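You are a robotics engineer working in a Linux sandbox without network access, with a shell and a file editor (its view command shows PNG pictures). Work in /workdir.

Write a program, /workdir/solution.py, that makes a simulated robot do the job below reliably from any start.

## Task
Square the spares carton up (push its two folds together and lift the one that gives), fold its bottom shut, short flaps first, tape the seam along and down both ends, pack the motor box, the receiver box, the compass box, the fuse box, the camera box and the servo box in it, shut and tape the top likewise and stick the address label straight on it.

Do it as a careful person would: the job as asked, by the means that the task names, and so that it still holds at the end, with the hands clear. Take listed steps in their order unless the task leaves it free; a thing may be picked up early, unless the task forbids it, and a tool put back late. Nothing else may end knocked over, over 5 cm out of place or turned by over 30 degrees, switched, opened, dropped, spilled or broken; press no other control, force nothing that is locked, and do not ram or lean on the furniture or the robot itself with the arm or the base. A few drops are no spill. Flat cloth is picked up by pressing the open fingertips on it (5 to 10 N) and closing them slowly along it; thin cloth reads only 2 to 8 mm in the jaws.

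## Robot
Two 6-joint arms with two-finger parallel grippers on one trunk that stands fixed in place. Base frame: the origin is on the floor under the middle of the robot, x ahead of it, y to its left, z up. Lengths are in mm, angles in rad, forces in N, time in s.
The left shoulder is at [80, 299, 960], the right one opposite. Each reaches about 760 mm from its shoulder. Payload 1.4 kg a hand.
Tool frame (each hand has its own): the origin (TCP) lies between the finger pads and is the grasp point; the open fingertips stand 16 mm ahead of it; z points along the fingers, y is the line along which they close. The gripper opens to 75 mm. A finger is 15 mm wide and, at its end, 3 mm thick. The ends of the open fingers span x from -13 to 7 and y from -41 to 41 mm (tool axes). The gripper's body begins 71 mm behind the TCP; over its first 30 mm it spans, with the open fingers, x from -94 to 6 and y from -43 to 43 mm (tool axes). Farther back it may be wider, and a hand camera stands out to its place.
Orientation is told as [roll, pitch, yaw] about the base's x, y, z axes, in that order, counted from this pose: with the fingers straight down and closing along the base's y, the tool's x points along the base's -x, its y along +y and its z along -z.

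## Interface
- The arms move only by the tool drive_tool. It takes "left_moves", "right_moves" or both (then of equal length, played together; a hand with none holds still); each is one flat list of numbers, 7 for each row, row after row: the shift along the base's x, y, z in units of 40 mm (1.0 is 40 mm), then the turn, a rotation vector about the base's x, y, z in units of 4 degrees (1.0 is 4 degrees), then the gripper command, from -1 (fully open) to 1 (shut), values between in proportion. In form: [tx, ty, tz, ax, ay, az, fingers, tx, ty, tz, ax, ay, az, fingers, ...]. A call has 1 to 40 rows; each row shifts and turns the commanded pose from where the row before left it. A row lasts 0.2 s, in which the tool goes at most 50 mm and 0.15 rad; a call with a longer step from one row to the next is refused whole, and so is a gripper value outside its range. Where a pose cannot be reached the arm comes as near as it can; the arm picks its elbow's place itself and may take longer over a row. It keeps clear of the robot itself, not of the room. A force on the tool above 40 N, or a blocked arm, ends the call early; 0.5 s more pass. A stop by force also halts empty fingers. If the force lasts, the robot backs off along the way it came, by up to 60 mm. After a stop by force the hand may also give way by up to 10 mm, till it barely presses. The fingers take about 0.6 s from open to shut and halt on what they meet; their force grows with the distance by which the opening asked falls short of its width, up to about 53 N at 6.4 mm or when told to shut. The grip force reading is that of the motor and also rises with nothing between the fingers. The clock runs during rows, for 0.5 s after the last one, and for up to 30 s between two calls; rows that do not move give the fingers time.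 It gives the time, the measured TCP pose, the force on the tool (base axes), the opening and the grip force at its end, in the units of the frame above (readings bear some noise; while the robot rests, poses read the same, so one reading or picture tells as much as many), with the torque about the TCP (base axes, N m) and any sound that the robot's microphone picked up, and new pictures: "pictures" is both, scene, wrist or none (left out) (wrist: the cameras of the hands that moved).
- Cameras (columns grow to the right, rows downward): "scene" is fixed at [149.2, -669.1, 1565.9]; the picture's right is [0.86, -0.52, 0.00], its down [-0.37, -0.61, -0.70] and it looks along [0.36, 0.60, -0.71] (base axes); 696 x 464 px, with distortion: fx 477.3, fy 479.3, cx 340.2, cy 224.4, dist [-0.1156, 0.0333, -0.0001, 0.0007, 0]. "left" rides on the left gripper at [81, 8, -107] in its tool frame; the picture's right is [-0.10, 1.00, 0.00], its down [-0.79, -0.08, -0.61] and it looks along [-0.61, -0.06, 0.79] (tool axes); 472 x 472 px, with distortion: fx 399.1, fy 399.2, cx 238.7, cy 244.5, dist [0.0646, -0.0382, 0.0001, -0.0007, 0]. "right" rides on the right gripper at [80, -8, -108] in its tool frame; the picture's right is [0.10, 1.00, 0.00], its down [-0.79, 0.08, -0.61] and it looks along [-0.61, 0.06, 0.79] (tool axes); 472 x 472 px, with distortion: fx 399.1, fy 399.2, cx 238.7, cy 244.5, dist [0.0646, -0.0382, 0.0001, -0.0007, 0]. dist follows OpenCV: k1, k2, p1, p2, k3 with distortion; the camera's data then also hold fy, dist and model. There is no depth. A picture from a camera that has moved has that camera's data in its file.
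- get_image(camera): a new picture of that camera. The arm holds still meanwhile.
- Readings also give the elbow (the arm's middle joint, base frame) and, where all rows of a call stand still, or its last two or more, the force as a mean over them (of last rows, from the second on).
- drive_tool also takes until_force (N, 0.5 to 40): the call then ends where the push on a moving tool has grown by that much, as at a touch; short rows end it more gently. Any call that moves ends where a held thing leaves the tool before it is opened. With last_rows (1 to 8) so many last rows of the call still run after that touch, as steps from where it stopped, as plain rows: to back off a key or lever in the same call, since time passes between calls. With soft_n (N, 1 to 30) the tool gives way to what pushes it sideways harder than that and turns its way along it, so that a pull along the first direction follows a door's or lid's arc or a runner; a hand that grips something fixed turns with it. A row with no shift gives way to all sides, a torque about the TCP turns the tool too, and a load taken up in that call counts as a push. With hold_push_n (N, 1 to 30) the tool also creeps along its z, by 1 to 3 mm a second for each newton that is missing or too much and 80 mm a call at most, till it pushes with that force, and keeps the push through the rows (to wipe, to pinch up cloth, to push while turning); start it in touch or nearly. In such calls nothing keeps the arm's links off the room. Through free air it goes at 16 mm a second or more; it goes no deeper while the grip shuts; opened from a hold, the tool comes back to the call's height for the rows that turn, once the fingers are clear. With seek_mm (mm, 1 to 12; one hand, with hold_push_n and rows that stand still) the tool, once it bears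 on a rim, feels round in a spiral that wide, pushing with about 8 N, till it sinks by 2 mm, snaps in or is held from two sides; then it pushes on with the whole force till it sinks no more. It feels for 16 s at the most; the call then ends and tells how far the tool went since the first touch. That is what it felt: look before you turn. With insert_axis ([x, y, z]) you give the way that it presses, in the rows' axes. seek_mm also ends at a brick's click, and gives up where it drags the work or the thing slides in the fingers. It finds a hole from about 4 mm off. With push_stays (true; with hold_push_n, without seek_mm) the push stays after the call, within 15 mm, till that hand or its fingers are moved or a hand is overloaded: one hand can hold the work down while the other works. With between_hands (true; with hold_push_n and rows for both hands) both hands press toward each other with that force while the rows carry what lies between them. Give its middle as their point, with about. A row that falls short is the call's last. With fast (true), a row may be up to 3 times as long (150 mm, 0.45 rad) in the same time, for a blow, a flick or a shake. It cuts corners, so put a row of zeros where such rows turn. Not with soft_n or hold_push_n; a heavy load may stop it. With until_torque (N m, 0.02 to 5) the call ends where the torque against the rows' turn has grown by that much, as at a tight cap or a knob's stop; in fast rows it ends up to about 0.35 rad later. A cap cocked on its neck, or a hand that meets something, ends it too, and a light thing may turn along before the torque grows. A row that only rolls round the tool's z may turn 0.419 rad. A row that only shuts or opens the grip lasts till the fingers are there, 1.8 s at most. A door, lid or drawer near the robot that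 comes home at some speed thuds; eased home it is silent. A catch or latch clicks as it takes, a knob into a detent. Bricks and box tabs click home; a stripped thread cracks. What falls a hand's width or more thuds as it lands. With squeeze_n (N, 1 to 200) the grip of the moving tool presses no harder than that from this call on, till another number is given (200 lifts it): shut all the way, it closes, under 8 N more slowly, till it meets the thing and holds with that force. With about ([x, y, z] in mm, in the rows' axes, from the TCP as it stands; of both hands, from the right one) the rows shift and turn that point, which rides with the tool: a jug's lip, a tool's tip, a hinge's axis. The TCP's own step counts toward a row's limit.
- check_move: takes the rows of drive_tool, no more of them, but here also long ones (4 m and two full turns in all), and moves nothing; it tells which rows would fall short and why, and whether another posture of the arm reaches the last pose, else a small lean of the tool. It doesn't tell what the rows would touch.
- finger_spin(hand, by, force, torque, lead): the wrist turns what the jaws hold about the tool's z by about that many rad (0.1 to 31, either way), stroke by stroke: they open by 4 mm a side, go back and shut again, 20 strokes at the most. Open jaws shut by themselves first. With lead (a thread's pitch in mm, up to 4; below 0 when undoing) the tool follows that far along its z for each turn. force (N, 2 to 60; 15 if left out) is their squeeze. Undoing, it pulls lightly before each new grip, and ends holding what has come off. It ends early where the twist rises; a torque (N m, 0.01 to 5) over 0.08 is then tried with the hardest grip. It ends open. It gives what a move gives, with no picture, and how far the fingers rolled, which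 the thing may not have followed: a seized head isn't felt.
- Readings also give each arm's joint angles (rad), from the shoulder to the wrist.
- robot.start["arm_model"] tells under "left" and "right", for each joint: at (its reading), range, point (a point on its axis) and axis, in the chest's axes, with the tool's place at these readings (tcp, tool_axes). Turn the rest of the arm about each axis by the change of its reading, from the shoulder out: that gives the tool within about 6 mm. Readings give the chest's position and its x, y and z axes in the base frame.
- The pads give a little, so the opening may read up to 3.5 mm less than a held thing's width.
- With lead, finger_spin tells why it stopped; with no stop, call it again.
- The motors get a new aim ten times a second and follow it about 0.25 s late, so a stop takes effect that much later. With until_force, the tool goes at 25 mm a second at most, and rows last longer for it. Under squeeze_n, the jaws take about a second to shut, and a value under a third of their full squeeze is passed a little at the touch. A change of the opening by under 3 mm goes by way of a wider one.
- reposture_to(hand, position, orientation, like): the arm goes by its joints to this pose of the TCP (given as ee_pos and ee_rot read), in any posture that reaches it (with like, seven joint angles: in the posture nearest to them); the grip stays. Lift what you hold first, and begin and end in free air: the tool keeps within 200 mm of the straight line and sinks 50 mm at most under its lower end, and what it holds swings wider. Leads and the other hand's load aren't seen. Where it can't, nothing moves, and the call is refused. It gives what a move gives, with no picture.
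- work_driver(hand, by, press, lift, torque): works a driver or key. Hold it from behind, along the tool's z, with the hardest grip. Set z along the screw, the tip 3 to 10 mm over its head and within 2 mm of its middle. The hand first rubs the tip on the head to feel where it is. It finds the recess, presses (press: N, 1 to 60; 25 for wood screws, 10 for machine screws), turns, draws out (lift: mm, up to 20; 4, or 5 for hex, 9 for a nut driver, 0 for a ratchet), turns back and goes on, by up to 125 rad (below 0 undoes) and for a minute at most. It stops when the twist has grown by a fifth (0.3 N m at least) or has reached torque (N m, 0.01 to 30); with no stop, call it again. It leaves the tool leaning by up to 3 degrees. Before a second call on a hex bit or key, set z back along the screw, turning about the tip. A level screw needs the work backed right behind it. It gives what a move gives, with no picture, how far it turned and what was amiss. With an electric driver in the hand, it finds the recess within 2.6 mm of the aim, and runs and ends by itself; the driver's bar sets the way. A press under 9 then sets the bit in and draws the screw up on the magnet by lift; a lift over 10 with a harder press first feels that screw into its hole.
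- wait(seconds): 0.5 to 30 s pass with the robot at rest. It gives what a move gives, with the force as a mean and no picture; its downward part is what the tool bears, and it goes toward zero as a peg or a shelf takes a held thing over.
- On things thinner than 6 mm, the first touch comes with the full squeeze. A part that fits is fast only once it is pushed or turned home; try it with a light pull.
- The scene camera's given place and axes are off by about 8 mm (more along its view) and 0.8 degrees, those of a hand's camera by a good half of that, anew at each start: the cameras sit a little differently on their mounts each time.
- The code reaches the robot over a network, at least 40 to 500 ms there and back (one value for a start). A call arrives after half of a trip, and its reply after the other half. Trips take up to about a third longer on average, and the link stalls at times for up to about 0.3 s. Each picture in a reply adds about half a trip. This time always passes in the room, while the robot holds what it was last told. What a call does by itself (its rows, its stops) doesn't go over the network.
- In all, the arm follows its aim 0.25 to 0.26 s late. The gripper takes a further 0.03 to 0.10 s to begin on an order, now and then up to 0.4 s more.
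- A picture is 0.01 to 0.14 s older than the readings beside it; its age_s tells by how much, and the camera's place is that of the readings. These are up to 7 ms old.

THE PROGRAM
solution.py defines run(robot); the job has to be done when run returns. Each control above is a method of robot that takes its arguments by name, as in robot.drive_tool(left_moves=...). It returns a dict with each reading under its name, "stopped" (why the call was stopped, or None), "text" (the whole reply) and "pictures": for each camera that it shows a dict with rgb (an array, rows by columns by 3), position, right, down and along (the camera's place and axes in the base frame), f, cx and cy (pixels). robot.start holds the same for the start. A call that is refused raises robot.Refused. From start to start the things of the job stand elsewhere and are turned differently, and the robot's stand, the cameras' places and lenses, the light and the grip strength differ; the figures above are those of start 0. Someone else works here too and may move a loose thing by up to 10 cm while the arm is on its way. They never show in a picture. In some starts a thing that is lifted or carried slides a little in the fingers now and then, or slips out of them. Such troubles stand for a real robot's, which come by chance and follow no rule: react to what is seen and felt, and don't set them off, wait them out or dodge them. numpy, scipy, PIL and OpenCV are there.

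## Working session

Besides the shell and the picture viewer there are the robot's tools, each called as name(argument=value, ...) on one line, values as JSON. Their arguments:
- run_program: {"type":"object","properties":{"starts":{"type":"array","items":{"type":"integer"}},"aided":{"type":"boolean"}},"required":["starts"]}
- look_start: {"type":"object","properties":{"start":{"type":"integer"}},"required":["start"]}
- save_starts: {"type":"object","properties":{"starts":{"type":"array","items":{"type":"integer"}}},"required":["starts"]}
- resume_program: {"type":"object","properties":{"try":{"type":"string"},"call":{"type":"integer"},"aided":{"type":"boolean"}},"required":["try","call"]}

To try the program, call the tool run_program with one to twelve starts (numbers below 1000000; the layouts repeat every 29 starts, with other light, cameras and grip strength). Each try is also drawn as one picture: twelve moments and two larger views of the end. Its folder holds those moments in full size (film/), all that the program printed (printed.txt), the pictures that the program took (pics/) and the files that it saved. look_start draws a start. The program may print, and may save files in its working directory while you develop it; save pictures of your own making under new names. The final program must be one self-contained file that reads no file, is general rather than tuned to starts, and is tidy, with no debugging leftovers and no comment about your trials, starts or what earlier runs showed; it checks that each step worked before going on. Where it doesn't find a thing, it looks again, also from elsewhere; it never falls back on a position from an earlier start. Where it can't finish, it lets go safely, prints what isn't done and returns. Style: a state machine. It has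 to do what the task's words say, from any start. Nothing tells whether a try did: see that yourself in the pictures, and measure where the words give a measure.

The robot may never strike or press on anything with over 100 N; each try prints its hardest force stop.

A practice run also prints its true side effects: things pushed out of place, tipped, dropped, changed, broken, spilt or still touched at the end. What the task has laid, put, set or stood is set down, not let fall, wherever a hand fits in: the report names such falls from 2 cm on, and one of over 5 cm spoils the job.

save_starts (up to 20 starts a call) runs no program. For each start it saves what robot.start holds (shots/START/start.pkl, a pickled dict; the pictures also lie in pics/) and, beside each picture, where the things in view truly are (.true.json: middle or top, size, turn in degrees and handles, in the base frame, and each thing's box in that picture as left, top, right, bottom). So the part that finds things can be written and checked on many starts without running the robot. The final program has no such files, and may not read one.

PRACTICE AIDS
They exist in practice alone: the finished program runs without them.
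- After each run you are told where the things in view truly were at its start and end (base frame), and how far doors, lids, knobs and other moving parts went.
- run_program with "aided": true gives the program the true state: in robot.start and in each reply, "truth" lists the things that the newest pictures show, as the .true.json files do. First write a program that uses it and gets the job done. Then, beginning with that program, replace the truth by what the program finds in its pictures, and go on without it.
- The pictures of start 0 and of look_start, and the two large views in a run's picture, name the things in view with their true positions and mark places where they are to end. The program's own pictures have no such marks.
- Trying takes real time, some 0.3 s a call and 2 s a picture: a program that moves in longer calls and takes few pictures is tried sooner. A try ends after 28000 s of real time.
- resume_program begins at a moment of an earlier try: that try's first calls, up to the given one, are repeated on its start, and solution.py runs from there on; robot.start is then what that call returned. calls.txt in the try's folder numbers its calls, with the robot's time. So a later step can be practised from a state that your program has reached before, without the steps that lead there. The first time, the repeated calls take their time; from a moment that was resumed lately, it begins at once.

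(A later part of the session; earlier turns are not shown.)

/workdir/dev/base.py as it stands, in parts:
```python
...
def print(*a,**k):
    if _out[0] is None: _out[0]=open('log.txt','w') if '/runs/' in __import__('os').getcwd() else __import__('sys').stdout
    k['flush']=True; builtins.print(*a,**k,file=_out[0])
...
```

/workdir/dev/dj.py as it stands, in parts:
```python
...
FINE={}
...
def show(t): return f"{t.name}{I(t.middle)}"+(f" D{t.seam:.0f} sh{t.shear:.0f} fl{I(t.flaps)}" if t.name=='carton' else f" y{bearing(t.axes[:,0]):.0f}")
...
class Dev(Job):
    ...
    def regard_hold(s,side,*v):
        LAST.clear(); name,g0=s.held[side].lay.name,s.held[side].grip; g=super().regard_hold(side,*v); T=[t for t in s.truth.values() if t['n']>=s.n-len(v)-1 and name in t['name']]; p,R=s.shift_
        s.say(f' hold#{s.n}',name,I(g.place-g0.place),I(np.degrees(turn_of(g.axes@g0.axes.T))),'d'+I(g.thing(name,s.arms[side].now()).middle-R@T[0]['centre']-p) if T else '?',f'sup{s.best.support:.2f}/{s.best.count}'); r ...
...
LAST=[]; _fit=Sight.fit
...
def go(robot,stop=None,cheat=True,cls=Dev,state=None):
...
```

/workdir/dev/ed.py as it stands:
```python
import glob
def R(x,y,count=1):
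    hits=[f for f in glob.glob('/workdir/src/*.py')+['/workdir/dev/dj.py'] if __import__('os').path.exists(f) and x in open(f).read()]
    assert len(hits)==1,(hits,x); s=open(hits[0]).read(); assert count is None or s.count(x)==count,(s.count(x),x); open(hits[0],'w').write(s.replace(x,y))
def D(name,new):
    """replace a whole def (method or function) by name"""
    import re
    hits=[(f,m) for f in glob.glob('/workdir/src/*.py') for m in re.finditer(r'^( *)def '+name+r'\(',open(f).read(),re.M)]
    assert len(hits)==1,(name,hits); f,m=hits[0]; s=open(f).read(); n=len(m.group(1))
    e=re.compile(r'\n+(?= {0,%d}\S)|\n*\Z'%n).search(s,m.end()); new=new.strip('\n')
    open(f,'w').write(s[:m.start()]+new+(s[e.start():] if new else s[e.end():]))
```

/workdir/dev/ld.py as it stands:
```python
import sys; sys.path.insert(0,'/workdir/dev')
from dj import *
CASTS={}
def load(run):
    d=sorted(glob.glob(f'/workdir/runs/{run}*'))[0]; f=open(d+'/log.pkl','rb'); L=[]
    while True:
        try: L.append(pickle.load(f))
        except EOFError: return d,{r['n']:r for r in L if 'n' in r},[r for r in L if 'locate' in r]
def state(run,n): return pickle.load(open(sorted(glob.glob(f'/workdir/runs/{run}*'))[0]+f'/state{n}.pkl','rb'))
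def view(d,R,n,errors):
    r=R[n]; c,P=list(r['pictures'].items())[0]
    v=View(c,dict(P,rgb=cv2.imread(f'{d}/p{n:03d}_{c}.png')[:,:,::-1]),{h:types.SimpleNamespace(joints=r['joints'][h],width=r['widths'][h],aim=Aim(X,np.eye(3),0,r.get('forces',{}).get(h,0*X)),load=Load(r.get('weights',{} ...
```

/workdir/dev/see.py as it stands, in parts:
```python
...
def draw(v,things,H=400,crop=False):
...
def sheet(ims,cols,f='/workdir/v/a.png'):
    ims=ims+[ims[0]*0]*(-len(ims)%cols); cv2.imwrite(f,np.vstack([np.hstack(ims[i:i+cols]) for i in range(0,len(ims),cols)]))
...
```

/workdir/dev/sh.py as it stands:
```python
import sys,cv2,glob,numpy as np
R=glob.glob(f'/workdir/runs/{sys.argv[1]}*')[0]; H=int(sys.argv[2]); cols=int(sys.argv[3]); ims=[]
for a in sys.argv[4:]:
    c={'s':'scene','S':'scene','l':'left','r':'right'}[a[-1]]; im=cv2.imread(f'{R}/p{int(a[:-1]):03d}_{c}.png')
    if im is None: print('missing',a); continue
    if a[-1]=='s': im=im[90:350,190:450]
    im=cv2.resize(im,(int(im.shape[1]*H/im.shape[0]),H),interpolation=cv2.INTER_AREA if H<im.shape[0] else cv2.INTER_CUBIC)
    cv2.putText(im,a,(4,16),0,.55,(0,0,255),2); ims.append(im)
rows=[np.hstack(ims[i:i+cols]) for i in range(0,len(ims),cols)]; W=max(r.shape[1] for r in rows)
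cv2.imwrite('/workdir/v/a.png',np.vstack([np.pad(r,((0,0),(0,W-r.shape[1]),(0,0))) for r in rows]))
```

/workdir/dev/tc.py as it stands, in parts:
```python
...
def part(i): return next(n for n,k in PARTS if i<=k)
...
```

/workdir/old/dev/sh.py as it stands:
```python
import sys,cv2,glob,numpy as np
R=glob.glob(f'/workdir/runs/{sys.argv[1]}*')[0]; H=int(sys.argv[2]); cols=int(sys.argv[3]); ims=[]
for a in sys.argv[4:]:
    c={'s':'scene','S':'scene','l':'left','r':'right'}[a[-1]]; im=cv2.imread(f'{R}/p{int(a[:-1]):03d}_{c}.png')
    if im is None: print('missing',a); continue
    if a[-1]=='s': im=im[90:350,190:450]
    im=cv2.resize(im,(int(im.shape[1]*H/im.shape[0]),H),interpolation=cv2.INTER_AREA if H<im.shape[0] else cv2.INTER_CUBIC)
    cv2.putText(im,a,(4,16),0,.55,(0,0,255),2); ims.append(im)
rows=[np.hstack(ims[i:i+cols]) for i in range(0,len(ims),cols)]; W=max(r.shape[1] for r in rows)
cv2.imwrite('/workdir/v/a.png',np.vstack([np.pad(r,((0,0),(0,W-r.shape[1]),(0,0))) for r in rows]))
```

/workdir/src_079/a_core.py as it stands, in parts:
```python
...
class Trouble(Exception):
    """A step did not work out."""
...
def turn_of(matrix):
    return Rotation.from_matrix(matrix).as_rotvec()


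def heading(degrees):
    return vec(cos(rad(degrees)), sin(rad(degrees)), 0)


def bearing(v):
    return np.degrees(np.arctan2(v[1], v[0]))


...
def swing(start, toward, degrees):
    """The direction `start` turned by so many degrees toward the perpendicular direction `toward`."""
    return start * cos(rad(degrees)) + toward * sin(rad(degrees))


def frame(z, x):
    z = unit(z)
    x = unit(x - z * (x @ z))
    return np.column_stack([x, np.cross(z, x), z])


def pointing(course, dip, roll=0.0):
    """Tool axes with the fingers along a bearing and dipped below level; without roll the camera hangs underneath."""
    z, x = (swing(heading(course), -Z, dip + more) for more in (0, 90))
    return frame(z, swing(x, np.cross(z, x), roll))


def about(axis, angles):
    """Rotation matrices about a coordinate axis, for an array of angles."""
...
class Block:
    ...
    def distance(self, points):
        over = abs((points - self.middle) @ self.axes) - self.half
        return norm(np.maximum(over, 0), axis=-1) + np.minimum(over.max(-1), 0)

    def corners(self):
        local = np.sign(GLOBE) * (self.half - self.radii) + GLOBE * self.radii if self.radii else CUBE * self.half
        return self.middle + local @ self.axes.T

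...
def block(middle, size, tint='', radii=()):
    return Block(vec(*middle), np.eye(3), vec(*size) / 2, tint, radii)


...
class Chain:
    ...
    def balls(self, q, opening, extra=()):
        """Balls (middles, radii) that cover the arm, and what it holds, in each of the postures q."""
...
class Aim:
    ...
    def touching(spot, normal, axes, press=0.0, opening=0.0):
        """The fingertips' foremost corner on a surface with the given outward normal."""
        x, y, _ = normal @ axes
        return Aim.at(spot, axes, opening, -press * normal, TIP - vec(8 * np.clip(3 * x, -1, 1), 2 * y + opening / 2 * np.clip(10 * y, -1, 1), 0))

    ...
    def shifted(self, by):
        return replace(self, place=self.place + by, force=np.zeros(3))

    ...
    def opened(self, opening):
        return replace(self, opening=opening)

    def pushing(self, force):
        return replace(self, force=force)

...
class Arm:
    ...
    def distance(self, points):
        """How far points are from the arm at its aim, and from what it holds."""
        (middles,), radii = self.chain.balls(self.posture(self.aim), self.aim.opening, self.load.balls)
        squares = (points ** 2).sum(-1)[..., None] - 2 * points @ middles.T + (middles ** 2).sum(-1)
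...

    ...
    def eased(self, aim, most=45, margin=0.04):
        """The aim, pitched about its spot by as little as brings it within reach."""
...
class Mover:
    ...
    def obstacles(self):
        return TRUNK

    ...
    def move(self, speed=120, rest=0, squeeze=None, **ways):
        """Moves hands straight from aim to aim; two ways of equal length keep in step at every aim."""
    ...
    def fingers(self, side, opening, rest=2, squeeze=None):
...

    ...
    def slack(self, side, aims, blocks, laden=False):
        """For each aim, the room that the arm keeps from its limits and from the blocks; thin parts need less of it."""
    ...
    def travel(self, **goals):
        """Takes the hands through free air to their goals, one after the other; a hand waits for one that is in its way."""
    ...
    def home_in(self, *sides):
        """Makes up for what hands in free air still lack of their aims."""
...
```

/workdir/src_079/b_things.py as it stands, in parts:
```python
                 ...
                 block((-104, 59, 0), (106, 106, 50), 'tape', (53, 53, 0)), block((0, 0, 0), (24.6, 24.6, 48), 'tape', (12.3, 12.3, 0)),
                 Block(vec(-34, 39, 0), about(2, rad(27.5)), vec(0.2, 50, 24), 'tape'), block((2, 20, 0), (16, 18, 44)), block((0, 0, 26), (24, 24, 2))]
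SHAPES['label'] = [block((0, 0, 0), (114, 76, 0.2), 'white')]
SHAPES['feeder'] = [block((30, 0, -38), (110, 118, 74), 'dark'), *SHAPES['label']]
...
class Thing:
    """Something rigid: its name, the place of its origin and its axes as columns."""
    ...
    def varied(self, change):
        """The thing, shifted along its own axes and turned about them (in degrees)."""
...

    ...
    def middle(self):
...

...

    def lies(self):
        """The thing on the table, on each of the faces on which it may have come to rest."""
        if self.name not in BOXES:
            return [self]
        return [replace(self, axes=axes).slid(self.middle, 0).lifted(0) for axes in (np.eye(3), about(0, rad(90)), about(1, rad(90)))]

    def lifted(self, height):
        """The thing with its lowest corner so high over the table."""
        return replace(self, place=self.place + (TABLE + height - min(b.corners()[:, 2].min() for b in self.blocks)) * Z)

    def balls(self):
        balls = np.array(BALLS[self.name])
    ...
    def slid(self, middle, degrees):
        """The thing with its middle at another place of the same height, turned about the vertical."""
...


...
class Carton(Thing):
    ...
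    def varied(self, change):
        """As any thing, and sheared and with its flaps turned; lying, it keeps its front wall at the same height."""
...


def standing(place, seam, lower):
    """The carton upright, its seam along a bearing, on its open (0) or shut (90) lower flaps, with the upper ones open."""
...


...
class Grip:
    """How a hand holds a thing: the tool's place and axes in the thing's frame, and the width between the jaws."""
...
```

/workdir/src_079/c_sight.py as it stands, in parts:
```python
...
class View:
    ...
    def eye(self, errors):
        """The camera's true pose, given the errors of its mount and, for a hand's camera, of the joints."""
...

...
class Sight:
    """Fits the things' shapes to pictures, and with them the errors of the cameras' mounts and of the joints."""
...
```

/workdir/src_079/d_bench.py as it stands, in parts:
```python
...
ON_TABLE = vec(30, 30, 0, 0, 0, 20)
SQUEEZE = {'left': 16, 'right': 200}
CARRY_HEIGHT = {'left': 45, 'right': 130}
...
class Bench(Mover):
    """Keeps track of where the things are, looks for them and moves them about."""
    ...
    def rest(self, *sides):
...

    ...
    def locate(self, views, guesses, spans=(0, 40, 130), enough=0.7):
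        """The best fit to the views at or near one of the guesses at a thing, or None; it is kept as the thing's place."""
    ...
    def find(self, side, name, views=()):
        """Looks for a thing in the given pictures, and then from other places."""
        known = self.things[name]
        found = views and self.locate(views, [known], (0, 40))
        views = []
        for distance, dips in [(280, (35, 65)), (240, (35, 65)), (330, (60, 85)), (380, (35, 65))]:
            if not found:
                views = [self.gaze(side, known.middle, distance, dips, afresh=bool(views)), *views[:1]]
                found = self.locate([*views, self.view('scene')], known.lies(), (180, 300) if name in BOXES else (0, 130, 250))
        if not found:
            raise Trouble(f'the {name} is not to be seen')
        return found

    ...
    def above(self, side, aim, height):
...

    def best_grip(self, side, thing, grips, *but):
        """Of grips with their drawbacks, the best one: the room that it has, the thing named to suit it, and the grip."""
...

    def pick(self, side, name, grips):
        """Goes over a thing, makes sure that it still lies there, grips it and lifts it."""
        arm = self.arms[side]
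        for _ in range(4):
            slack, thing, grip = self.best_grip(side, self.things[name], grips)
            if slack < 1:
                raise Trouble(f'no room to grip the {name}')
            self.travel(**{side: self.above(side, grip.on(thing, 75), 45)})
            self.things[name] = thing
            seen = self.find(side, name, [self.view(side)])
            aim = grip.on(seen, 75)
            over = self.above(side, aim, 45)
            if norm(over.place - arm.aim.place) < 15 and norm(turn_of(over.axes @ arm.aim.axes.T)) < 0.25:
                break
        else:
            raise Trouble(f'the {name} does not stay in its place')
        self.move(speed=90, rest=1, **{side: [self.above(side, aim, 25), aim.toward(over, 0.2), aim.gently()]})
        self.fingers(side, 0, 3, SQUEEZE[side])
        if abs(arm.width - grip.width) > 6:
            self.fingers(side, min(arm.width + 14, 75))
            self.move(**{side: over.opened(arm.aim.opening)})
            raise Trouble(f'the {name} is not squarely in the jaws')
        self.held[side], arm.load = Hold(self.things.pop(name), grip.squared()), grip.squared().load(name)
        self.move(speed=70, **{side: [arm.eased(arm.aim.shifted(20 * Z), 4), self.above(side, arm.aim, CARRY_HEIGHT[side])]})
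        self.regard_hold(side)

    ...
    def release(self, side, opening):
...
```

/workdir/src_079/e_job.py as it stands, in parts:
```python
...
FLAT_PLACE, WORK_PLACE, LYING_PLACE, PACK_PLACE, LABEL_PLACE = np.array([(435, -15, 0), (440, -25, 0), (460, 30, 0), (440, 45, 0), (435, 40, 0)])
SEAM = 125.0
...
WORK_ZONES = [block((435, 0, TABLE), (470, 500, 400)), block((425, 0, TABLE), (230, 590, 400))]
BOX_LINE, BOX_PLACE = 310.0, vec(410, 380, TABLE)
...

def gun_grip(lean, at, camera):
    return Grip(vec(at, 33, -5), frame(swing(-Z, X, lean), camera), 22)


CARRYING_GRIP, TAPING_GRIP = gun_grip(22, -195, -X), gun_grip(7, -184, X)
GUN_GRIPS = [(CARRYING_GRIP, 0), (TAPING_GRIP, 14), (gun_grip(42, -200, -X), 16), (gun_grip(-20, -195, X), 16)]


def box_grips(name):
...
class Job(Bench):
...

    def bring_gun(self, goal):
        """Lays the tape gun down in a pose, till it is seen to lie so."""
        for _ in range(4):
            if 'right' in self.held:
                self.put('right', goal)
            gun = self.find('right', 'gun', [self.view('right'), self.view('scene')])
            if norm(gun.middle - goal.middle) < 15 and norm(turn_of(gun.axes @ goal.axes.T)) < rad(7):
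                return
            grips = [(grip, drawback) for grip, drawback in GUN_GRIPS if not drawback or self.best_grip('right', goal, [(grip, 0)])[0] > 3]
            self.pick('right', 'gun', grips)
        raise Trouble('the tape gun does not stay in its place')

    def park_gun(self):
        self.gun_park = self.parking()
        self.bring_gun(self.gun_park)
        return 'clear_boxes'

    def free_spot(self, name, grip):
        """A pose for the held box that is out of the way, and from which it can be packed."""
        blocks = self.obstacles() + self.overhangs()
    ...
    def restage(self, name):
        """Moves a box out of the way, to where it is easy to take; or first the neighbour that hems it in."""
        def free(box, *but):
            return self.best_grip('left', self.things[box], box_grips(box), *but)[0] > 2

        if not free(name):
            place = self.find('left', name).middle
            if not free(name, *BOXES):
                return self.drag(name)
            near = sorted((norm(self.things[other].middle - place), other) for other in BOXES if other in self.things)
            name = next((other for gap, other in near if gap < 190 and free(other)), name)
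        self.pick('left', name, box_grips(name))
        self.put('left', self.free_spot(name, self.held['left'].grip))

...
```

View /workdir/v/a.png

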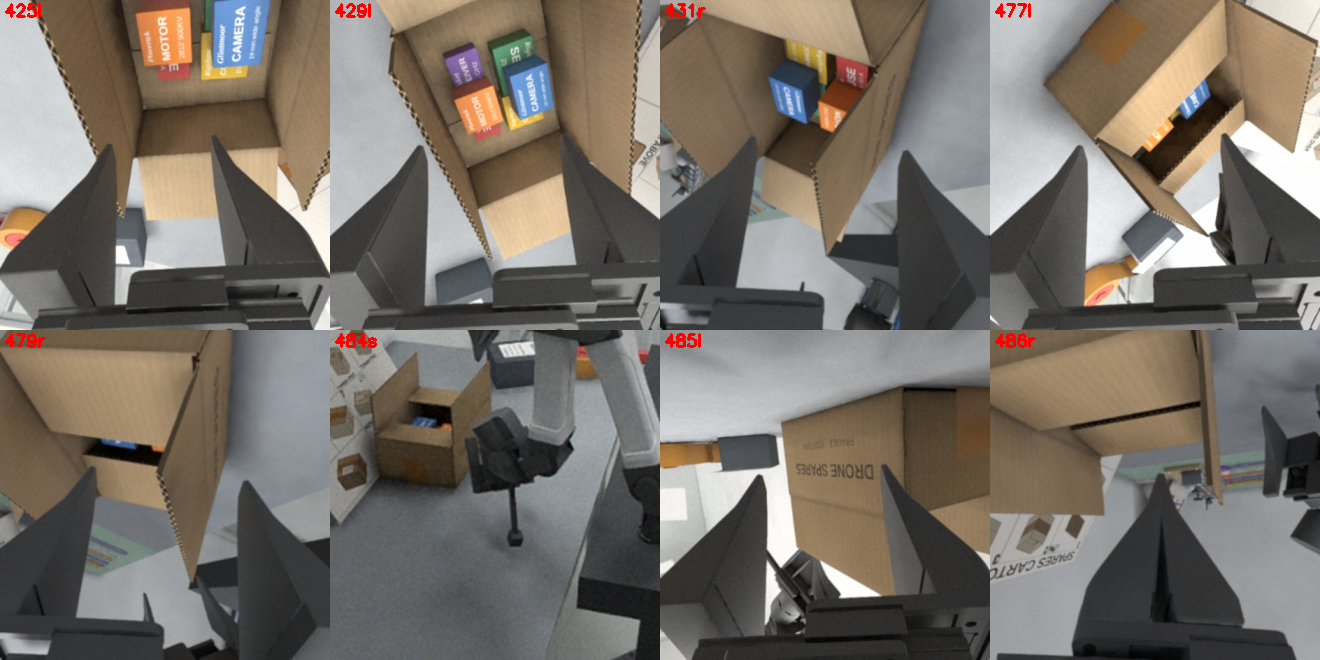

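```bash
cd /workdir && cat > /tmp/e.py <<'EOF'
import sys; sys.path.insert(0,'/workdir/dev')
from ed import *
R('''        self.travel(**{side: aims[np.argmax(np.minimum(self.slack(side, aims, blocks), 25) - 20 * (hidden > 0) - effort)]})
''','''        slack = np.minimum(*(self.slack(side, [aim.opened(opening) for aim in aims], blocks) for opening in (0, 75)))
        self.travel(**{side: aims[np.argmax(np.minimum(slack, 25) - 20 * (hidden > 0) - effort)]})
''')
R("        if short > 16:\n","        if short > 16 + 8 * self.failures['fold_short_flaps', self.end]:\n")
EOF
python3 /tmp/e.py; ls dev; grep -l "locate" dev/*.py; cat dev/sv.py | head -40
```

```text
__pycache__
base.py
build.py
cart.py
cm.py
cp.py
dj.py
dry.py
dv.py
ed.py
fitk.py
fl.py
g1.py
g2.py
gh.py
gh2.py
gun.py
jumps.py
kin.py
lay.py
layouts.pkl
ld.py
lf.py
lf2.py
lg
lin.pkl
ll
lq
mklay.py
mont.py
opt.py
pk.py
poses.pkl
poses2.pkl
see.py
sh.py
sim.py
sm
sp.py
sv.py
sweep.py
syn.py
t1.py
t10.py
t11.py
t12.py
t13.py
t2.py
t3.py
t4.py
t5.py
t6.py
t7.py
t8.py
t9.py
tb.py
tc.py
te.py
tl.py
ve.py
vf.py
vl.py
wrap.py
x1.py
x2.py
x3.py
dev/dj.py
dev/ld.py
dev/sim.py
dev/tl.py
dev/vl.py
"""offline take_stock on an unaided run's survey pictures"""
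import os; os.environ.setdefault('OMP_NUM_THREADS','1')
import sys,glob,json,types,time
sys.path[:0]=['/workdir/src','/workdir/dev']
from e_job import *
np.set_printoptions(precision=1, suppress=True, linewidth=200)
def load(run,upto=18):
    R=glob.glob(f'/workdir/runs/{run}*')[0]; P=[]
    for f in sorted(glob.glob(R+'/pics/*.png'))[:upto]:
        p=json.load(open(f[:-3]+'json')); p['rgb']=cv2.imread(f)[:,:,::-1]; P.append((f.split('_')[-1][:-4],p))
    def q(c,p):
        axes=turn(turn_of(np.column_stack([p[k] for k in ('right','down','along')])))@MOUNTS[c][1].T
        return Chain(c).posture(vec(*p['position'])-axes@MOUNTS[c][0],axes)[0]
    mk=lambda j:types.SimpleNamespace(joints=j,width=75,aim=Aim(Z,np.eye(3)),load=Load())
    arms={c:mk(q(c,p)) for c,p in P[:3] if c in SIDE}; casts={c:[] for c in DOUBTS}; views=[]
    P[:3]=[P[2],P[0],P[1]]
    for i,(c,p) in enumerate(P):
        if i==3: arms['right']=mk(q('right',P[16][1]))
        if c in SIDE: arms[c]=mk(q(c,p))
        views.append(View(c,p,dict(arms),casts[c]))
    b=Bench.__new__(Bench); b.surveyed=views; b.arms={}
    return b
if __name__=='__main__':
    _fit=Sight.fit
    def fit(s,views,wanted,*a,**k):
        r=_fit(s,views,wanted,*a,**k)
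        for (w,_),f in zip(wanted,r):
            if w.name=='carton' or os.environ.get('ALL'): print('  ',len(views),'cal' if k.get('calibrate') else '',w.name,w.place,round(bearing(w.axes[:,0])),'->',f.thing.place,round(bearing(f.thing.axes[:,0])),f'{f.support:.2f}/{f.count}')
        return r
    Sight.fit=fit
    for run in sys.argv[1:]:
        b=load(run,int(os.environ.get('N',18))); t=time.time()
        try: b.take_stock(); print(run,'ok',time.time()-t)
        except Trouble as e: print(run,e)
```

```bash
cd /workdir && cat dev/vl.py; python3 dev/sh.py 075_start190 400 3 253r 256r 259r 262r 286r 254s
```

```text
"""draw a logged locate: python3 dev/vl.py run n [run n]"""
import sys; sys.path.insert(0,'/workdir/dev')
from ld import *
import see
ims=[]
for run,n in zip(sys.argv[1::2],sys.argv[2::2]):
    d,R,L=load(run); l=[l for l in L if l['locate'][0]==int(n)][0]
    b=Bench.__new__(Bench); b.sight=Sight(); b.random=b.sight.random; b.sight.errors=l['errors']; b.things=dict(l['things']); V=[view(d,R,n,l['errors']) for n in l['locate']]
    LAST.clear(); f=b.locate(V,l['guesses']) or max(LAST).thing; print(show(f),l['true'] and show(l['true']),[(I(x.thing.place),round(x.support,2)) for x in LAST[:10]])
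    ims+=[see.draw(v,[f],430,True) for v in V]
see.sheet(ims,3)
```

View /workdir/v/a.png

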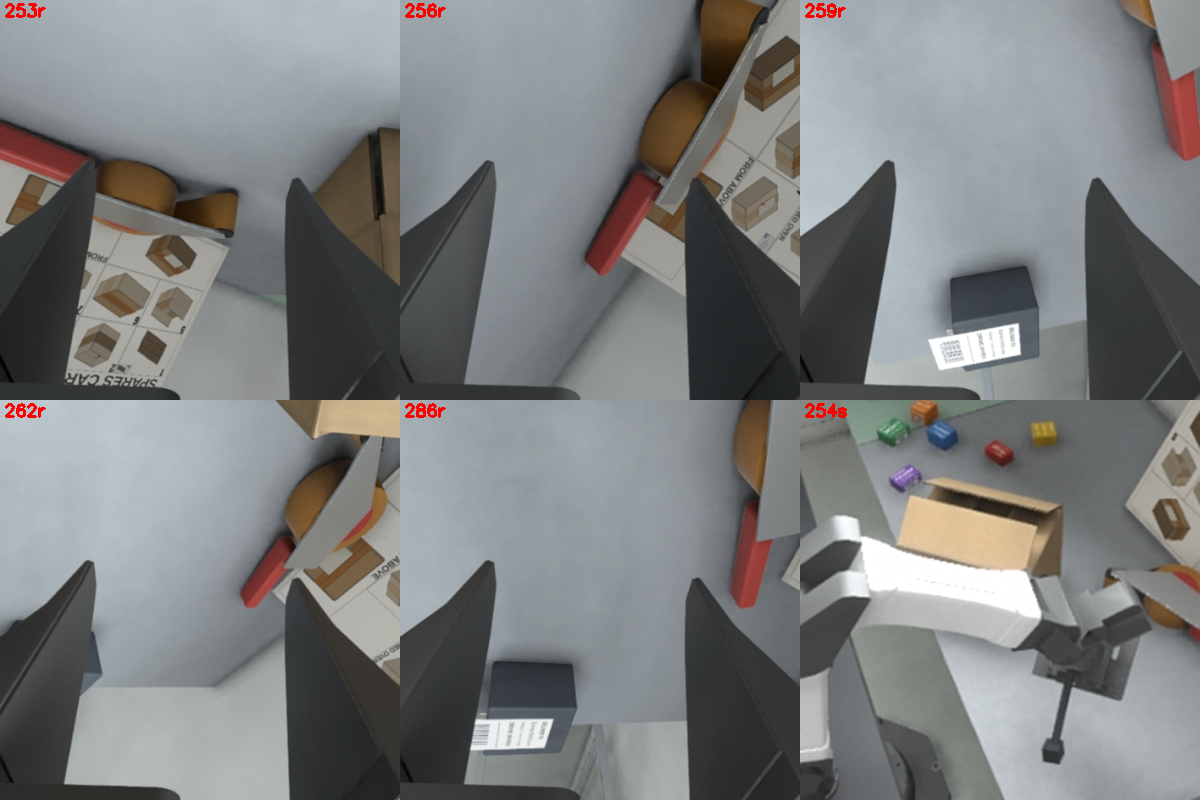

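```bash
cd /workdir && cat dev/ld.py && cat > /tmp/e.py <<'EOF'
import sys; sys.path.insert(0,'/workdir/dev')
from ed import *
R("block((2, 20, 0), (16, 18, 44)), block((0, 0, 26), (24, 24, 2))]","\n                 block((2, 20, 0), (16, 18, 44)), block((0, 0, 26), (24, 24, 2)), block((-95, 34, -27.5), (170, 56, 3))]")
R("'tape'), \n","'tape'),\n")
D('lies','''
    def lies(self):
        """The thing on the table, on each of the faces on which it may have come to rest."""
        if self.name == 'gun':
            faces = self.axes, self.axes @ about(0, np.pi)
        elif self.name in BOXES:
            faces = np.eye(3), about(0, rad(90)), about(1, rad(90))
        else:
            return [self]
        return [replace(self, axes=axes).slid(self.middle, 0).lifted(0) for axes in faces]
''')
R("(180, 300) if name in BOXES else (0, 130, 250))","(180, 300) if name in BOXES else (0, 130, 300))")
EOF
python3 /tmp/e.py; cat > /tmp/t.py <<'EOF'
import sys; sys.path.insert(0,'/workdir/dev')
from ld import *
import see
d,R,L=load('075_start190'); ims=[]
for l in L:
    if l['locate'][0]<253 or len(l['locate'])<2: continue
    b=Bench.__new__(Bench); b.sight=Sight(); b.random=b.sight.random; b.sight.errors=l['errors']; b.things=dict(l['things']); V=[view(d,R,n,l['errors']) for n in l['locate']]
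    g=l['guesses'][0]; g=Thing('gun',g.place,g.axes); t=time.time()
    LAST.clear(); r=b.locate(V,g.lies(),(0,130,300)); f=r or max(LAST).thing; print(l['locate'],show(g),bool(r),show(f),f.axes[2,2],max(LAST).support,max(LAST).count,time.time()-t)
    if len(ims)<6: ims+=[see.draw(v,[f],400,True) for v in V[:1]]
see.sheet(ims,3)
EOF
python3 /tmp/t.py
```

```text
import sys; sys.path.insert(0,'/workdir/dev')
from dj import *
CASTS={}
def load(run):
    d=sorted(glob.glob(f'/workdir/runs/{run}*'))[0]; f=open(d+'/log.pkl','rb'); L=[]
    while True:
        try: L.append(pickle.load(f))
        except EOFError: return d,{r['n']:r for r in L if 'n' in r},[r for r in L if 'locate' in r]
def state(run,n): return pickle.load(open(sorted(glob.glob(f'/workdir/runs/{run}*'))[0]+f'/state{n}.pkl','rb'))
def view(d,R,n,errors):
    r=R[n]; c,P=list(r['pictures'].items())[0]
    v=View(c,dict(P,rgb=cv2.imread(f'{d}/p{n:03d}_{c}.png')[:,:,::-1]),{h:types.SimpleNamespace(joints=r['joints'][h],width=r['widths'][h],aim=Aim(X,np.eye(3),0,r.get('forces',{}).get(h,0*X)),load=Load(r.get('weights',{}).get(h,0))) for h in SIDE},CASTS.setdefault((d,c),[])); v.settle(errors); v.n=n; return v
[253, 254] gun[542 -277 769] y117 True gun[722 -223 767] y107 -0.9999999999999999 0.8409090909090909 88 0.6806044578552246
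[256, 253, 257] gun[542 -277 769] y117 True gun[721 -226 767] y106 -1.0 0.7875647668393783 193 1.0429034233093262
[259, 256, 260] gun[542 -277 769] y117 True gun[725 -227 767] y107 -0.9999999999999999 0.7793103448275862 145 1.009911060333252
[262, 259, 263] gun[542 -277 769] y117 True gun[723 -225 767] y109 -0.9999999999999998 0.8090909090909091 110 1.0109517574310303
[277, 278] gun[542 -277 769] y117 True gun[722 -225 767] y107 -0.9999999999999998 0.9080459770114943 87 0.7093231678009033
[280, 281] gun[542 -277 769] y117 True gun[722 -223 767] y107 -0.9999999999999999 0.8522727272727273 88 0.7370719909667969
[283, 280, 284] gun[542 -277 769] y117 True gun[721 -223 767] y107 -0.9999999999999998 0.8571428571428571 189 1.0212855339050293
[286, 283, 287] gun[542 -277 769] y117 False gun[688 -233 769] y108 0.9999999999999999 0.3793103448275862 232 1.017805814743042
[289, 286, 290] gun[542 -277 769] y117 True gun[723 -225 767] y109 -0.9999999999999997 0.8209876543209876 162 0.9120111465454102
```

```bash
cd /workdir && cat > /tmp/e.py <<'EOF'
import sys; sys.path.insert(0,'/workdir/dev')
from ed import *
R('''def gun_grip(lean, at, camera):
    return Grip(vec(at, 33, -5), frame(swing(-Z, X, lean), camera), 22)
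''','''def gun_grip(lean, at, camera, depth=-5):
    return Grip(vec(at, 33, depth), frame(swing(-Z, X, lean), camera), 22)
''')
R('''(gun_grip(-20, -195, X), 16)]
''','''(gun_grip(-20, -195, X), 16)]
TAIL_GRIPS = [(gun_grip(180 - lean, -258, camera, 2), lean / 3) for lean in (0, 20, 40) for camera in (X, -X)]
''')
R('''    def pick(self, side, name, grips):''','''    def pick(self, side, name, grips, squeeze=None):''')
R("self.fingers(side, 0, 3, SQUEEZE[side])","self.fingers(side, 0, 3, squeeze or SQUEEZE[side])")
R("SQUEEZE = {'left': 16, 'right': 200}","SQUEEZE = {'left': 16, 'right': 200, 'loose': 14}")
D('parking','''
    def places_for_gun(self, blocks):
        """Poses on the right part of the table in which the tape gun lies clear of the blocks, each with the room that it has."""
        found = []
        for x, y, degrees in self.random.uniform((self.front + 40, -520, -130), (600, -300, 130), (2500, 3)):
            goal = self.gun_home.slid((x, y), degrees)
            middles, radii = goal.balls()
            room = min(*((b.distance(middles) - radii).min() for b in (*blocks, *self.things['feeder'].blocks[:1])),
                       middles[:-3, 0].min() - self.front, middles[:-3, 1].min() + 580)
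            if room > 0:
                found.append((goal, room))
        if not found:
            raise Trouble('no room for the tape gun')
        return found

    def parking(self):
        """A pose for the tape gun that is out of the way, and in which it can be taken with either grip."""
        gun, blocks, tried = self.gun_home, self.obstacles('gun'), self.places_for_gun(WORK_ZONES)
        slack = [self.slack('right', [grip.on(goal, 75).shifted(rise * Z) for goal, _ in tried], blocks + more) for rise in (0, 30)
                 for grip, more in [(CARRYING_GRIP, []), (TAPING_GRIP, standing(WORK_PLACE, SEAM, 0).blocks[:8])]]
        worth = [min(room / 2, ease, 18) + min(room, 80) / 20 - norm(turn_of(goal.axes @ gun.axes.T)) for (goal, room), ease in zip(tried, np.min(slack, 0))]
        return tried[np.argmax(worth)][0]

    def turn_gun_over(self):
        """Lifts the overturned tape gun by its tail till it hangs from the loose jaws, and lays it down the other way."""
        self.pick('right', 'gun', TAIL_GRIPS, SQUEEZE['loose'])
        arm, hold = self.right, self.held['right']
        self.move(speed=60, rest=3, right=arm.eased(arm.aim.shifted(160 * Z)))
        self.fingers('right', 0, squeeze=SQUEEZE['right'])
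        hold.grip = replace(hold.grip, axes=about(1, rad(45)) @ hold.grip.axes)
        grip, ways = self.regard_hold('right'), []
        tried = self.places_for_gun(self.things['carton'].blocks[:4])[:300]
        for goal, _ in tried:
            poses = [goal.varied(vec(0, 0, 0, 0, pitch, 0)).lifted(height) for pitch, height in [(57, 30), (57, 0), (38, 0), (19, 0), (0, 0)]]
            ways.append([Aim(grip.on(pose).place, grip.on(poses[0]).axes) for pose in poses])
        slack = [self.slack('right', aims, self.obstacles()) for aims in zip(*ways)]
        best = np.argmax(np.min([*slack, [room / 3 for _, room in tried]], 0))
        self.travel(right=ways[best][0])
        self.move(speed=40, right=ways[best][1])
        self.move(speed=60, squeeze=SQUEEZE['loose'], right=ways[best][2:])
        self.things['gun'] = tried[best][0]
        self.release('right', 75)
        self.move(right=self.above('right', arm.aim, 45))
''')
D('bring_gun','''
    def bring_gun(self, goal):
        """Lays the tape gun down in a pose, till it is seen to lie so."""
        for _ in range(7):
            if 'right' in self.held:
                self.put('right', goal)
            gun = self.find('right', 'gun', [self.view('right'), self.view('scene')])
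            if norm(gun.middle - goal.middle) < 15 and norm(turn_of(gun.axes @ goal.axes.T)) < rad(7):
                return
            overturned = gun.axes[2, 2] < 0
            grips = [(grip, drawback) for grip, drawback in GUN_GRIPS if not drawback or self.best_grip('right', goal, [(grip, 0)])[0] > 3]
            if self.best_grip('right', gun, TAIL_GRIPS if overturned else grips)[0] < 1:
                self.drag('right', 'gun', 8)
            elif overturned:
                self.turn_gun_over()
            else:
                self.pick('right', 'gun', grips)
        raise Trouble('the tape gun does not stay in its place')
''')
R("return self.drag(name)","return self.drag('left', name, 3)")
D('drag','''
    def drag(self, side, name, press):
        """Draws a thing that cannot be gripped where it lies toward the open, with the fingertips on its top."""
        thing, blocks = self.things[name], self.obstacles(name)
        part, (middles, radii) = thing.blocks[0], thing.balls()
        top = vec(*part.middle[:2], part.corners()[:, 2].max())
        course = bearing(top - self.arms[side].chain.foot)
        spots = [top - short * heading(course) for short in range(0, 36, 3)]
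        aims = [Aim.touching(spot, Z, pointing(course, dip, roll)) for spot, dip, roll in product(spots, range(60, 15, -3), (0, -95, 95))
                if part.distance(spot - 9 * Z) < -3]
        aim = aims[np.argmax(np.minimum(self.slack(side, aims, blocks), 2))]
        way = max((75 * heading(bearing(BOX_PLACE * (1, SIDE[side], 1) - top) + aside) for aside in (0, 25, -25, 50, -50)),
                  key=lambda way: min(12, *((b.distance(middles + way) - radii).min() for b in blocks)))
        self.travel(**{side: aim.shifted(35 * Z + way / 8)})
        self.home_in(side)
        self.things[name] = thing.slid(thing.middle + way / 2, 0)
        self.move(speed=40, **{side: [aim.shifted(12 * Z), aim, aim.pushing(-press * Z), aim.shifted(way).pushing(-press * Z),
                                      aim.shifted(way), aim.shifted(way + 50 * Z)]})
''')
EOF
python3 /tmp/e.py; cat > solution.py <<'EOF'
import sys; sys.path.insert(0,'/workdir/dev')
from dj import *
Dev.limit=1
def run(robot): go(robot,cheat=False,stop=lambda s,st: st=='fold_long_flaps')
EOF
```

```text
(no output)
```

resume_program(try="075_start190", call=249, aided=true)

```text
start 190: the program ran to its end; ended at 482 s after 12 calls; force stops 1, the hardest at 40 N; side effects: none; picture: runs/080_start190/film.png
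truly, at the start (base frame, mm): spares carton middle [478.0, 4.0, 742.0], turned -91.0 degrees; motor box middle [452.0, 282.0, 759.0], turned -61.0 degrees; spares carton inside top [434.0, 4.0, 823.0], turned -91.0 degrees; receiver box middle [367.0, 335.0, 752.0], turned 23.0 degrees; compass box middle [697.0, 340.0, 754.0], turned -107.0 degrees; fuse box middle [541.0, 243.0, 753.0], turned 46.0 degrees; camera box middle [484.0, 430.0, 758.0], turned 114.0 degrees; servo box middle [647.0, 205.0, 754.0], turned -122.0 degrees; address label middle [483.0, -576.0, 815.0], turned -93.0 degrees; spares carton front bottom flap middle [387.0, 5.0, 742.0], turned to 0.0 degrees (shut 90.0, open 0.0); spares carton left bottom flap middle [391.0, 35.0, 748.0], turned to 0.0 degrees (shut 90.0, open 0.0); spares carton back bottom flap middle [385.0, -155.0, 751.0], turned to 0.0 degrees (shut 90.0, open 0.0); spares carton left wall middle [479.0, 34.0, 748.0], turned to 2.0 degrees (shut 90.0, open 0.0); spares carton back wall middle [476.0, -156.0, 751.0], turned to 178.0 degrees (shut 90.0, open 0.0); spares carton left top flap middle [566.0, 33.0, 748.0], turned to 0.0 degrees (shut 90.0, open 0.0); spares carton front top flap middle [570.0, 3.0, 742.0], turned to 0.0 degrees (shut 90.0, open 0.0)
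truly, at the end (base frame, mm): spares carton middle [362.0, -72.0, 871.0], turned -43.0 degrees; motor box middle [473.0, 531.0, 759.0], turned -57.0 degrees; receiver box middle [367.0, 335.0, 752.0], turned 23.0 degrees; compass box middle [697.0, 340.0, 754.0], turned -107.0 degrees; fuse box middle [580.0, 323.0, 753.0], turned 111.0 degrees; camera box middle [484.0, 430.0, 758.0], turned 114.0 degrees; servo box middle [386.0, 497.0, 754.0], turned 30.0 degrees; address label middle [483.0, -576.0, 815.0], turned -93.0 degrees; red tape gun middle [716.0, -226.0, 767.0], turned 100.0 degrees; spares carton right top flap middle [502.0, -91.0, 784.0], turned to 0.0 degrees (shut 90.0, open 0.0); carton leaflet middle [880.0, -125.0, 873.0], turned -83.0 degrees; spares carton right wall middle [502.0, -91.0, 871.0], turned to 87.6 degrees (shut 90.0, open 0.0); label feeder middle [509.0, -578.0, 777.0], turned -93.0 degrees; spares carton right bottom flap middle [474.0, -62.0, 915.0], turned to 95.0 degrees (shut 90.0, open 0.0); spares carton left wall middle [340.0, 62.0, 871.0], turned to 87.6 degrees (shut 90.0, open 0.0); spares carton front top flap middle [362.0, -72.0, 780.0], turned to -0.1 degrees (shut 90.0, open 0.0)
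truly, parts that move: spares carton front bottom flap turns from 90 (shut) to 0 (open) degrees: 0 at the start, 0 to 90.4 on the way, 53.4 at the end; spares carton left bottom flap turns from 90 (shut) to 0 (open) degrees: 0 at the start, 0 to 172 on the way, 95.4 at the end; spares carton back bottom flap turns from 90 (shut) to 0 (open) degrees: 0 at the start, 0 to 90.4 on the way, 53.4 at the end; spares carton left wall turns from 90 (shut) to 0 (open) degrees: 2 at the start, 2 to 135 on the way, 87.6 at the end; spares carton back wall turns from 90 (shut) to 0 (open) degrees: 178 at the start, 45 to 178 on the way, 92.4 at the end; spares carton left top flap turns from 90 (shut) to 0 (open) degrees: 0 at the start, 0 to 0.1 on the way, 0.1 at the end; spares carton front top flap turns from 90 (shut) to 0 (open) degrees: 0 at the start, -1.9 to 1.8 on the way, -0.1 at the end; spares carton back top flap turns from 90 (shut) to 0 (open) degrees: 0 at the start, 0 to 4.3 on the way, 1.3 at the end
retrieve_gun: a move ended early: stopped in row 23 (right hand): the force on the tool passed its limit at 40 N (the readings are from after the stop); the commanded pose is now the measured one
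```

```bash
cd /workdir && cat runs/080_start190/log.txt | cut -c1-220 | sed 's/bb=.*th=88//'
```

```text
resumed /workdir/runs/075_start190/state249.npy 0.4
== retrieve_gun #249 t=467
 see[250, 251] NONE  sup0.00/161
 see[253, 254] gun[722 -223 767] y107 d[-1 0 0]-4 sup0.84/88
  #257 R[722 -315 818] e[1 0 1] F[0 0 1] w0 lb=95 rb=95 th=88 
  #258 R[669 -316 744] e[11 12 -88] F[0 -1 0] w0 rb=95 th=88 !! stopped in row 23 (right hand): the force on the tool passed its limit at 40 N (the readings are from after the stop); the commanded pose is now the measure
!! TROUBLE a move ended early: stopped in row 23 (right hand): the force on the tool passed its limit at 40 N (the readings are from after the stop); the commanded pose is now the measured one
== end #261 t=482
```

```bash
cd /workdir && cat > /tmp/e.py <<'EOF'
import sys; sys.path.insert(0,'/workdir/dev')
from ed import *
R("return self.drag('left', name, 3)","return self.drag_box(name)")
R("self.drag('right', 'gun', 8)","self.drag_gun()")
D('drag','''
    def drag_box(self, name):
        """Draws a box that cannot be gripped where it lies toward the open, with the fingertips on its top."""
        box, blocks = self.things[name], self.obstacles(name)
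        top = vec(*box.middle[:2], 2 * box.middle[2] - TABLE)
        spots = [top - short * heading(bearing(top - self.left.chain.foot)) for short in range(0, 36, 3)]
        way = max((75 * heading(bearing(BOX_PLACE - top) + aside) for aside in (0, 25, -25, 50, -50)),
                  key=lambda way: min(45, *(b.distance(box.middle + way) for b in blocks)))
        self.drag('left', box, [spot for spot in spots if box.blocks[0].distance(spot - 9 * Z) < -3], way)
''')
R('''    def turn_gun_over(self):''','''    def drag_gun(self):
        """Draws the tape gun into reach, with the fingertips hooked over its handle."""
        gun = self.things['gun']
        handle = gun.blocks[0].middle
        near = gun.axes[:, 1] * np.sign((BOX_PLACE * (1, -1, 1) - handle) @ gun.axes[:, 1])
        self.drag('right', gun, [handle - 36 * near], 95 * near)

    def turn_gun_over(self):''')
R('''    def release(self, side, opening):''','''    def drag(self, side, thing, spots, way):
        """Draws a thing over the table with the fingertips, set lightly on the first of the spots that they reach."""
        course = bearing(spots[0] - self.arms[side].chain.foot)
        aims = [Aim.touching(spot, Z, pointing(course, dip, roll)) for spot, dip, roll in product(spots, range(60, 15, -3), (0, -95, 95))]
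        aim = aims[np.argmax(np.minimum(self.slack(side, aims, self.obstacles(thing.name)), 2))]
        self.travel(**{side: aim.shifted(35 * Z + way / 8)})
        self.home_in(side)
        self.things[thing.name] = thing.slid(thing.middle + way / 2, 0)
        end = aim.shifted(way)
        self.move(speed=40, **{side: [aim.shifted(12 * Z), aim, aim.pushing(-3 * Z), end.pushing(-3 * Z), end, end.shifted(50 * Z)]})

    def release(self, side, opening):''')
EOF
python3 /tmp/e.py; cat > solution.py <<'EOF'
import sys; sys.path.insert(0,'/workdir/dev')
from dj import *
Dev.limit=1
FINE.update(retrieve_gun=8,pics=('right',))
def run(robot): go(robot,cheat=False,stop=lambda s,st: st=='fold_long_flaps')
EOF
```

```text
(no output)
```

resume_program(try="075_start190", call=249, aided=true)

```text
start 190: the program ran to its end; ended at 578 s after 100 calls; force stops 0; side effects: none; picture: runs/081_start190/film.png
truly, at the start (base frame, mm): spares carton middle [478.0, 4.0, 742.0], turned -91.0 degrees; motor box middle [452.0, 282.0, 759.0], turned -61.0 degrees; spares carton inside top [434.0, 4.0, 823.0], turned -91.0 degrees; receiver box middle [367.0, 335.0, 752.0], turned 23.0 degrees; compass box middle [697.0, 340.0, 754.0], turned -107.0 degrees; fuse box middle [541.0, 243.0, 753.0], turned 46.0 degrees; camera box middle [484.0, 430.0, 758.0], turned 114.0 degrees; servo box middle [647.0, 205.0, 754.0], turned -122.0 degrees; address label middle [483.0, -576.0, 815.0], turned -93.0 degrees; spares carton front bottom flap middle [387.0, 5.0, 742.0], turned to 0.0 degrees (shut 90.0, open 0.0); spares carton left bottom flap middle [391.0, 35.0, 748.0], turned to 0.0 degrees (shut 90.0, open 0.0); spares carton back bottom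 flap middle [385.0, -155.0, 751.0], turned to 0.0 degrees (shut 90.0, open 0.0); spares carton left wall middle [479.0, 34.0, 748.0], turned to 2.0 degrees (shut 90.0, open 0.0); spares carton back wall middle [476.0, -156.0, 751.0], turned to 178.0 degrees (shut 90.0, open 0.0); spares carton left top flap middle [566.0, 33.0, 748.0], turned to 0.0 degrees (shut 90.0, open 0.0); spares carton front top flap middle [570.0, 3.0, 742.0], turned to 0.0 degrees (shut 90.0, open 0.0)
truly, at the end (base frame, mm): spares carton middle [362.0, -72.0, 871.0], turned -43.0 degrees; motor box middle [473.0, 531.0, 759.0], turned -57.0 degrees; receiver box middle [367.0, 335.0, 752.0], turned 23.0 degrees; compass box middle [697.0, 340.0, 754.0], turned -107.0 degrees; fuse box middle [580.0, 323.0, 753.0], turned 111.0 degrees; camera box middle [484.0, 430.0, 758.0], turned 114.0 degrees; servo box middle [386.0, 497.0, 754.0], turned 30.0 degrees; address label middle [483.0, -576.0, 815.0], turned -93.0 degrees; red tape gun middle [411.0, -422.0, 769.0], turned 32.0 degrees; label feeder middle [509.0, -578.0, 777.0], turned -93.0 degrees; spares carton left wall middle [340.0, 62.0, 871.0], turned to 87.6 degrees (shut 90.0, open 0.0); spares carton left bottom flap middle [368.0, 33.0, 914.0], turned to 95.4 degrees (shut 90.0, open 0.0); spares carton front top flap middle [362.0, -72.0, 780.0], turned to -0.1 degrees (shut 90.0, open 0.0); spares carton left top flap middle [340.0, 62.0, 784.0], turned to 0.1 degrees (shut 90.0, open 0.0); spares carton right top flap middle [502.0, -91.0, 784.0], turned to 0.0 degrees (shut 90.0, open 0.0); spares carton right wall middle [502.0, -91.0, 871.0], turned to 87.6 degrees (shut 90.0, open 0.0)
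truly, parts that move: spares carton front bottom flap turns from 90 (shut) to 0 (open) degrees: 0 at the start, 0 to 53.4 on the way, 53.4 at the end; spares carton left bottom flap turns from 90 (shut) to 0 (open) degrees: 0 at the start, 0 to 95.4 on the way, 95.4 at the end; spares carton back bottom flap turns from 90 (shut) to 0 (open) degrees: 0 at the start, 0 to 53.4 on the way, 53.4 at the end; spares carton left wall turns from 90 (shut) to 0 (open) degrees: 2 at the start, 2 to 87.6 on the way, 87.6 at the end; spares carton back wall turns from 90 (shut) to 0 (open) degrees: 178 at the start, 178 to 178 on the way, 178 at the end; spares carton left top flap turns from 90 (shut) to 0 (open) degrees: 0 at the start, 0 to 0.1 on the way, 0.1 at the end; spares carton front top flap turns from 90 (shut) to 0 (open) degrees: 0 at the start, -0.1 to 0 on the way, -0.1 at the end; spares carton right bottom flap turns from 90 (shut) to 0 (open) degrees: 95 at the start, 95 to 95 on the way, 95 at the end
```

```bash
cd /workdir && cat runs/081_start190/log.txt | cut -c1-220 | sed 's/[a-z][a-z]=.*th=88//'
```

```text
resumed /workdir/runs/075_start190/state249.npy 0.4
== retrieve_gun #249 t=467
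 see[250, 251] NONE  sup0.00/161
 see[253, 254] gun[722 -224 767] y107 d[-1 0 0]-4 sup0.86/90
  #257 R[754 -305 800] e[0 1 -1] F[0 1 0] w0  
  #259 R[754 -306 800] e[0 0 -1] F[0 -1 0] w0  
  #261 R[769 -304 775] e[3 -1 9] F[2 0 4] w0  
  #263 R[723 -315 771] e[6 2 5] F[3 1 4] w0  
  #265 R[682 -326 772] e[7 4 6] F[1 1 1] w0  
  #267 R[673 -333 811] e[-2 -2 -5] F[1 0 -1] w0  
 see[269, 270] NONE gun[687 -239 767] y77 sup0.69/74
 see[272, 273] gun[686 -242 767] y75 d[-1 -3 0]-1 sup0.79/131
  #276 R[682 -332 764] e[0 0 -2] F[1 2 3] w0  
  #278 R[625 -315 764] e[1 3 -2] F[2 0 2] w0  
  #280 R[590 -308 769] e[0 1 0] F[-1 0 0] w0  
  #282 R[590 -308 815] e[0 1 -1] F[-2 -1 0] w0  
 see[284, 285] gun[645 -245 767] y40 d[1 -3 0]+1 sup0.88/111
 see[287] gun[644 -243 767] y40 d[0 -1 0]-0 sup0.84/115
  #288 R[717 -114 765] e[-3 1 -2] F[0 0 0] w75  
  #290 R[716 -114 758] e[-4 1 -9] F[-1 0 0] w22  
  #292 R[728 -109 909] e[7 6 23] F[0 0 1] w22  
  #294 R[728 -110 944] e[8 5 27] F[4 0 3] w22  
 hold#297 gun [0 0 0] [0 0 0] d[2 5 83] sup0.47/40
  #298 R[725 -108 1061] e[5 7 28] F[4 0 3] w22  
  #300 R[723 -110 1099] e[3 5 22] F[0 1 1] w22  
  #302 R[721 -110 1104] e[1 5 27] F[-1 0 0] w22  
 hold#305 gun [-7 1 9] [0 54 0] d[-2 -2 4] sup0.84/159
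  #307 R[455 -311 979] e[-1 1 3] F[0 0 1] w22  
  #309 R[428 -362 939] e[6 10 20] F[0 -1 6] w22  
  #311 R[409 -406 857] e[8 4 16] F[-1 0 4] w22  
  #313 R[402 -419 778] e[10 5 14] F[1 0 2] w22  
  #315 R[395 -423 769] e[3 1 5] F[1 0 2] w22  
  #317 R[389 -425 762] e[-3 -1 -2] F[0 -1 0] w75  
  #319 R[386 -432 826] e[-2 0 -1] F[2 -1 0] w75  
 see[321, 322] gun[440 -315 769] y59 d[0 -3 0]-0 sup0.96/105
 see[324] gun[441 -313 769] y60 d[1 -2 0]+0 sup0.87/187
  #325 R[553 -218 768] e[-2 -1 -1] F[1 -1 0] w75  
  #327 R[552 -217 767] e[-3 0 -2] F[-1 0 1] w22  
  #329 R[555 -223 881] e[3 -2 4] F[0 0 1] w22  
  #331 R[554 -225 920] e[3 -2 3] F[1 0 0] w22  
 hold#334 gun [-3 -1 -2] [0 0 0] d[0 -2 1] sup0.97/70
 hold#337 gun [-1 0 3] [0 -1 0] d[0 0 -3] sup0.99/83
  #338 R[556 -389 810] e[-2 2 0] F[0 0 1] w22  
  #340 R[559 -391 768] e[-1 0 1] F[0 0 1] w22  
  #342 R[558 -390 766] e[-2 0 -1] F[1 0 3] w22  
  #344 R[555 -387 763] e[-4 3 -4] F[0 0 0] w74  
  #346 R[554 -395 831] e[1 -1 0] F[0 0 -1] w74  
 see[348, 349] gun[410 -426 769] y32 d[0 -3 0]+0 sup0.87/186
== end #349 t=577
```

```bash
cd /workdir && cat > /tmp/e.py <<'EOF'
import sys; sys.path.insert(0,'/workdir/dev')
from ed import *
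R('''        hold.grip = replace(hold.grip, axes=about(1, rad(45)) @ hold.grip.axes)
''','''        hanging = hold.lay.varied(vec(0, 0, 0, 0, -85, 0))
        hold.grip = replace(hold.grip, axes=hanging.axes.T @ arm.now().axes)
''')
EOF
python3 /tmp/e.py; python3 dev/sh.py 081_start190 300 4 262r 287r 296r 304r 308r 310r 312r 324r
```

```text
(no output)
```

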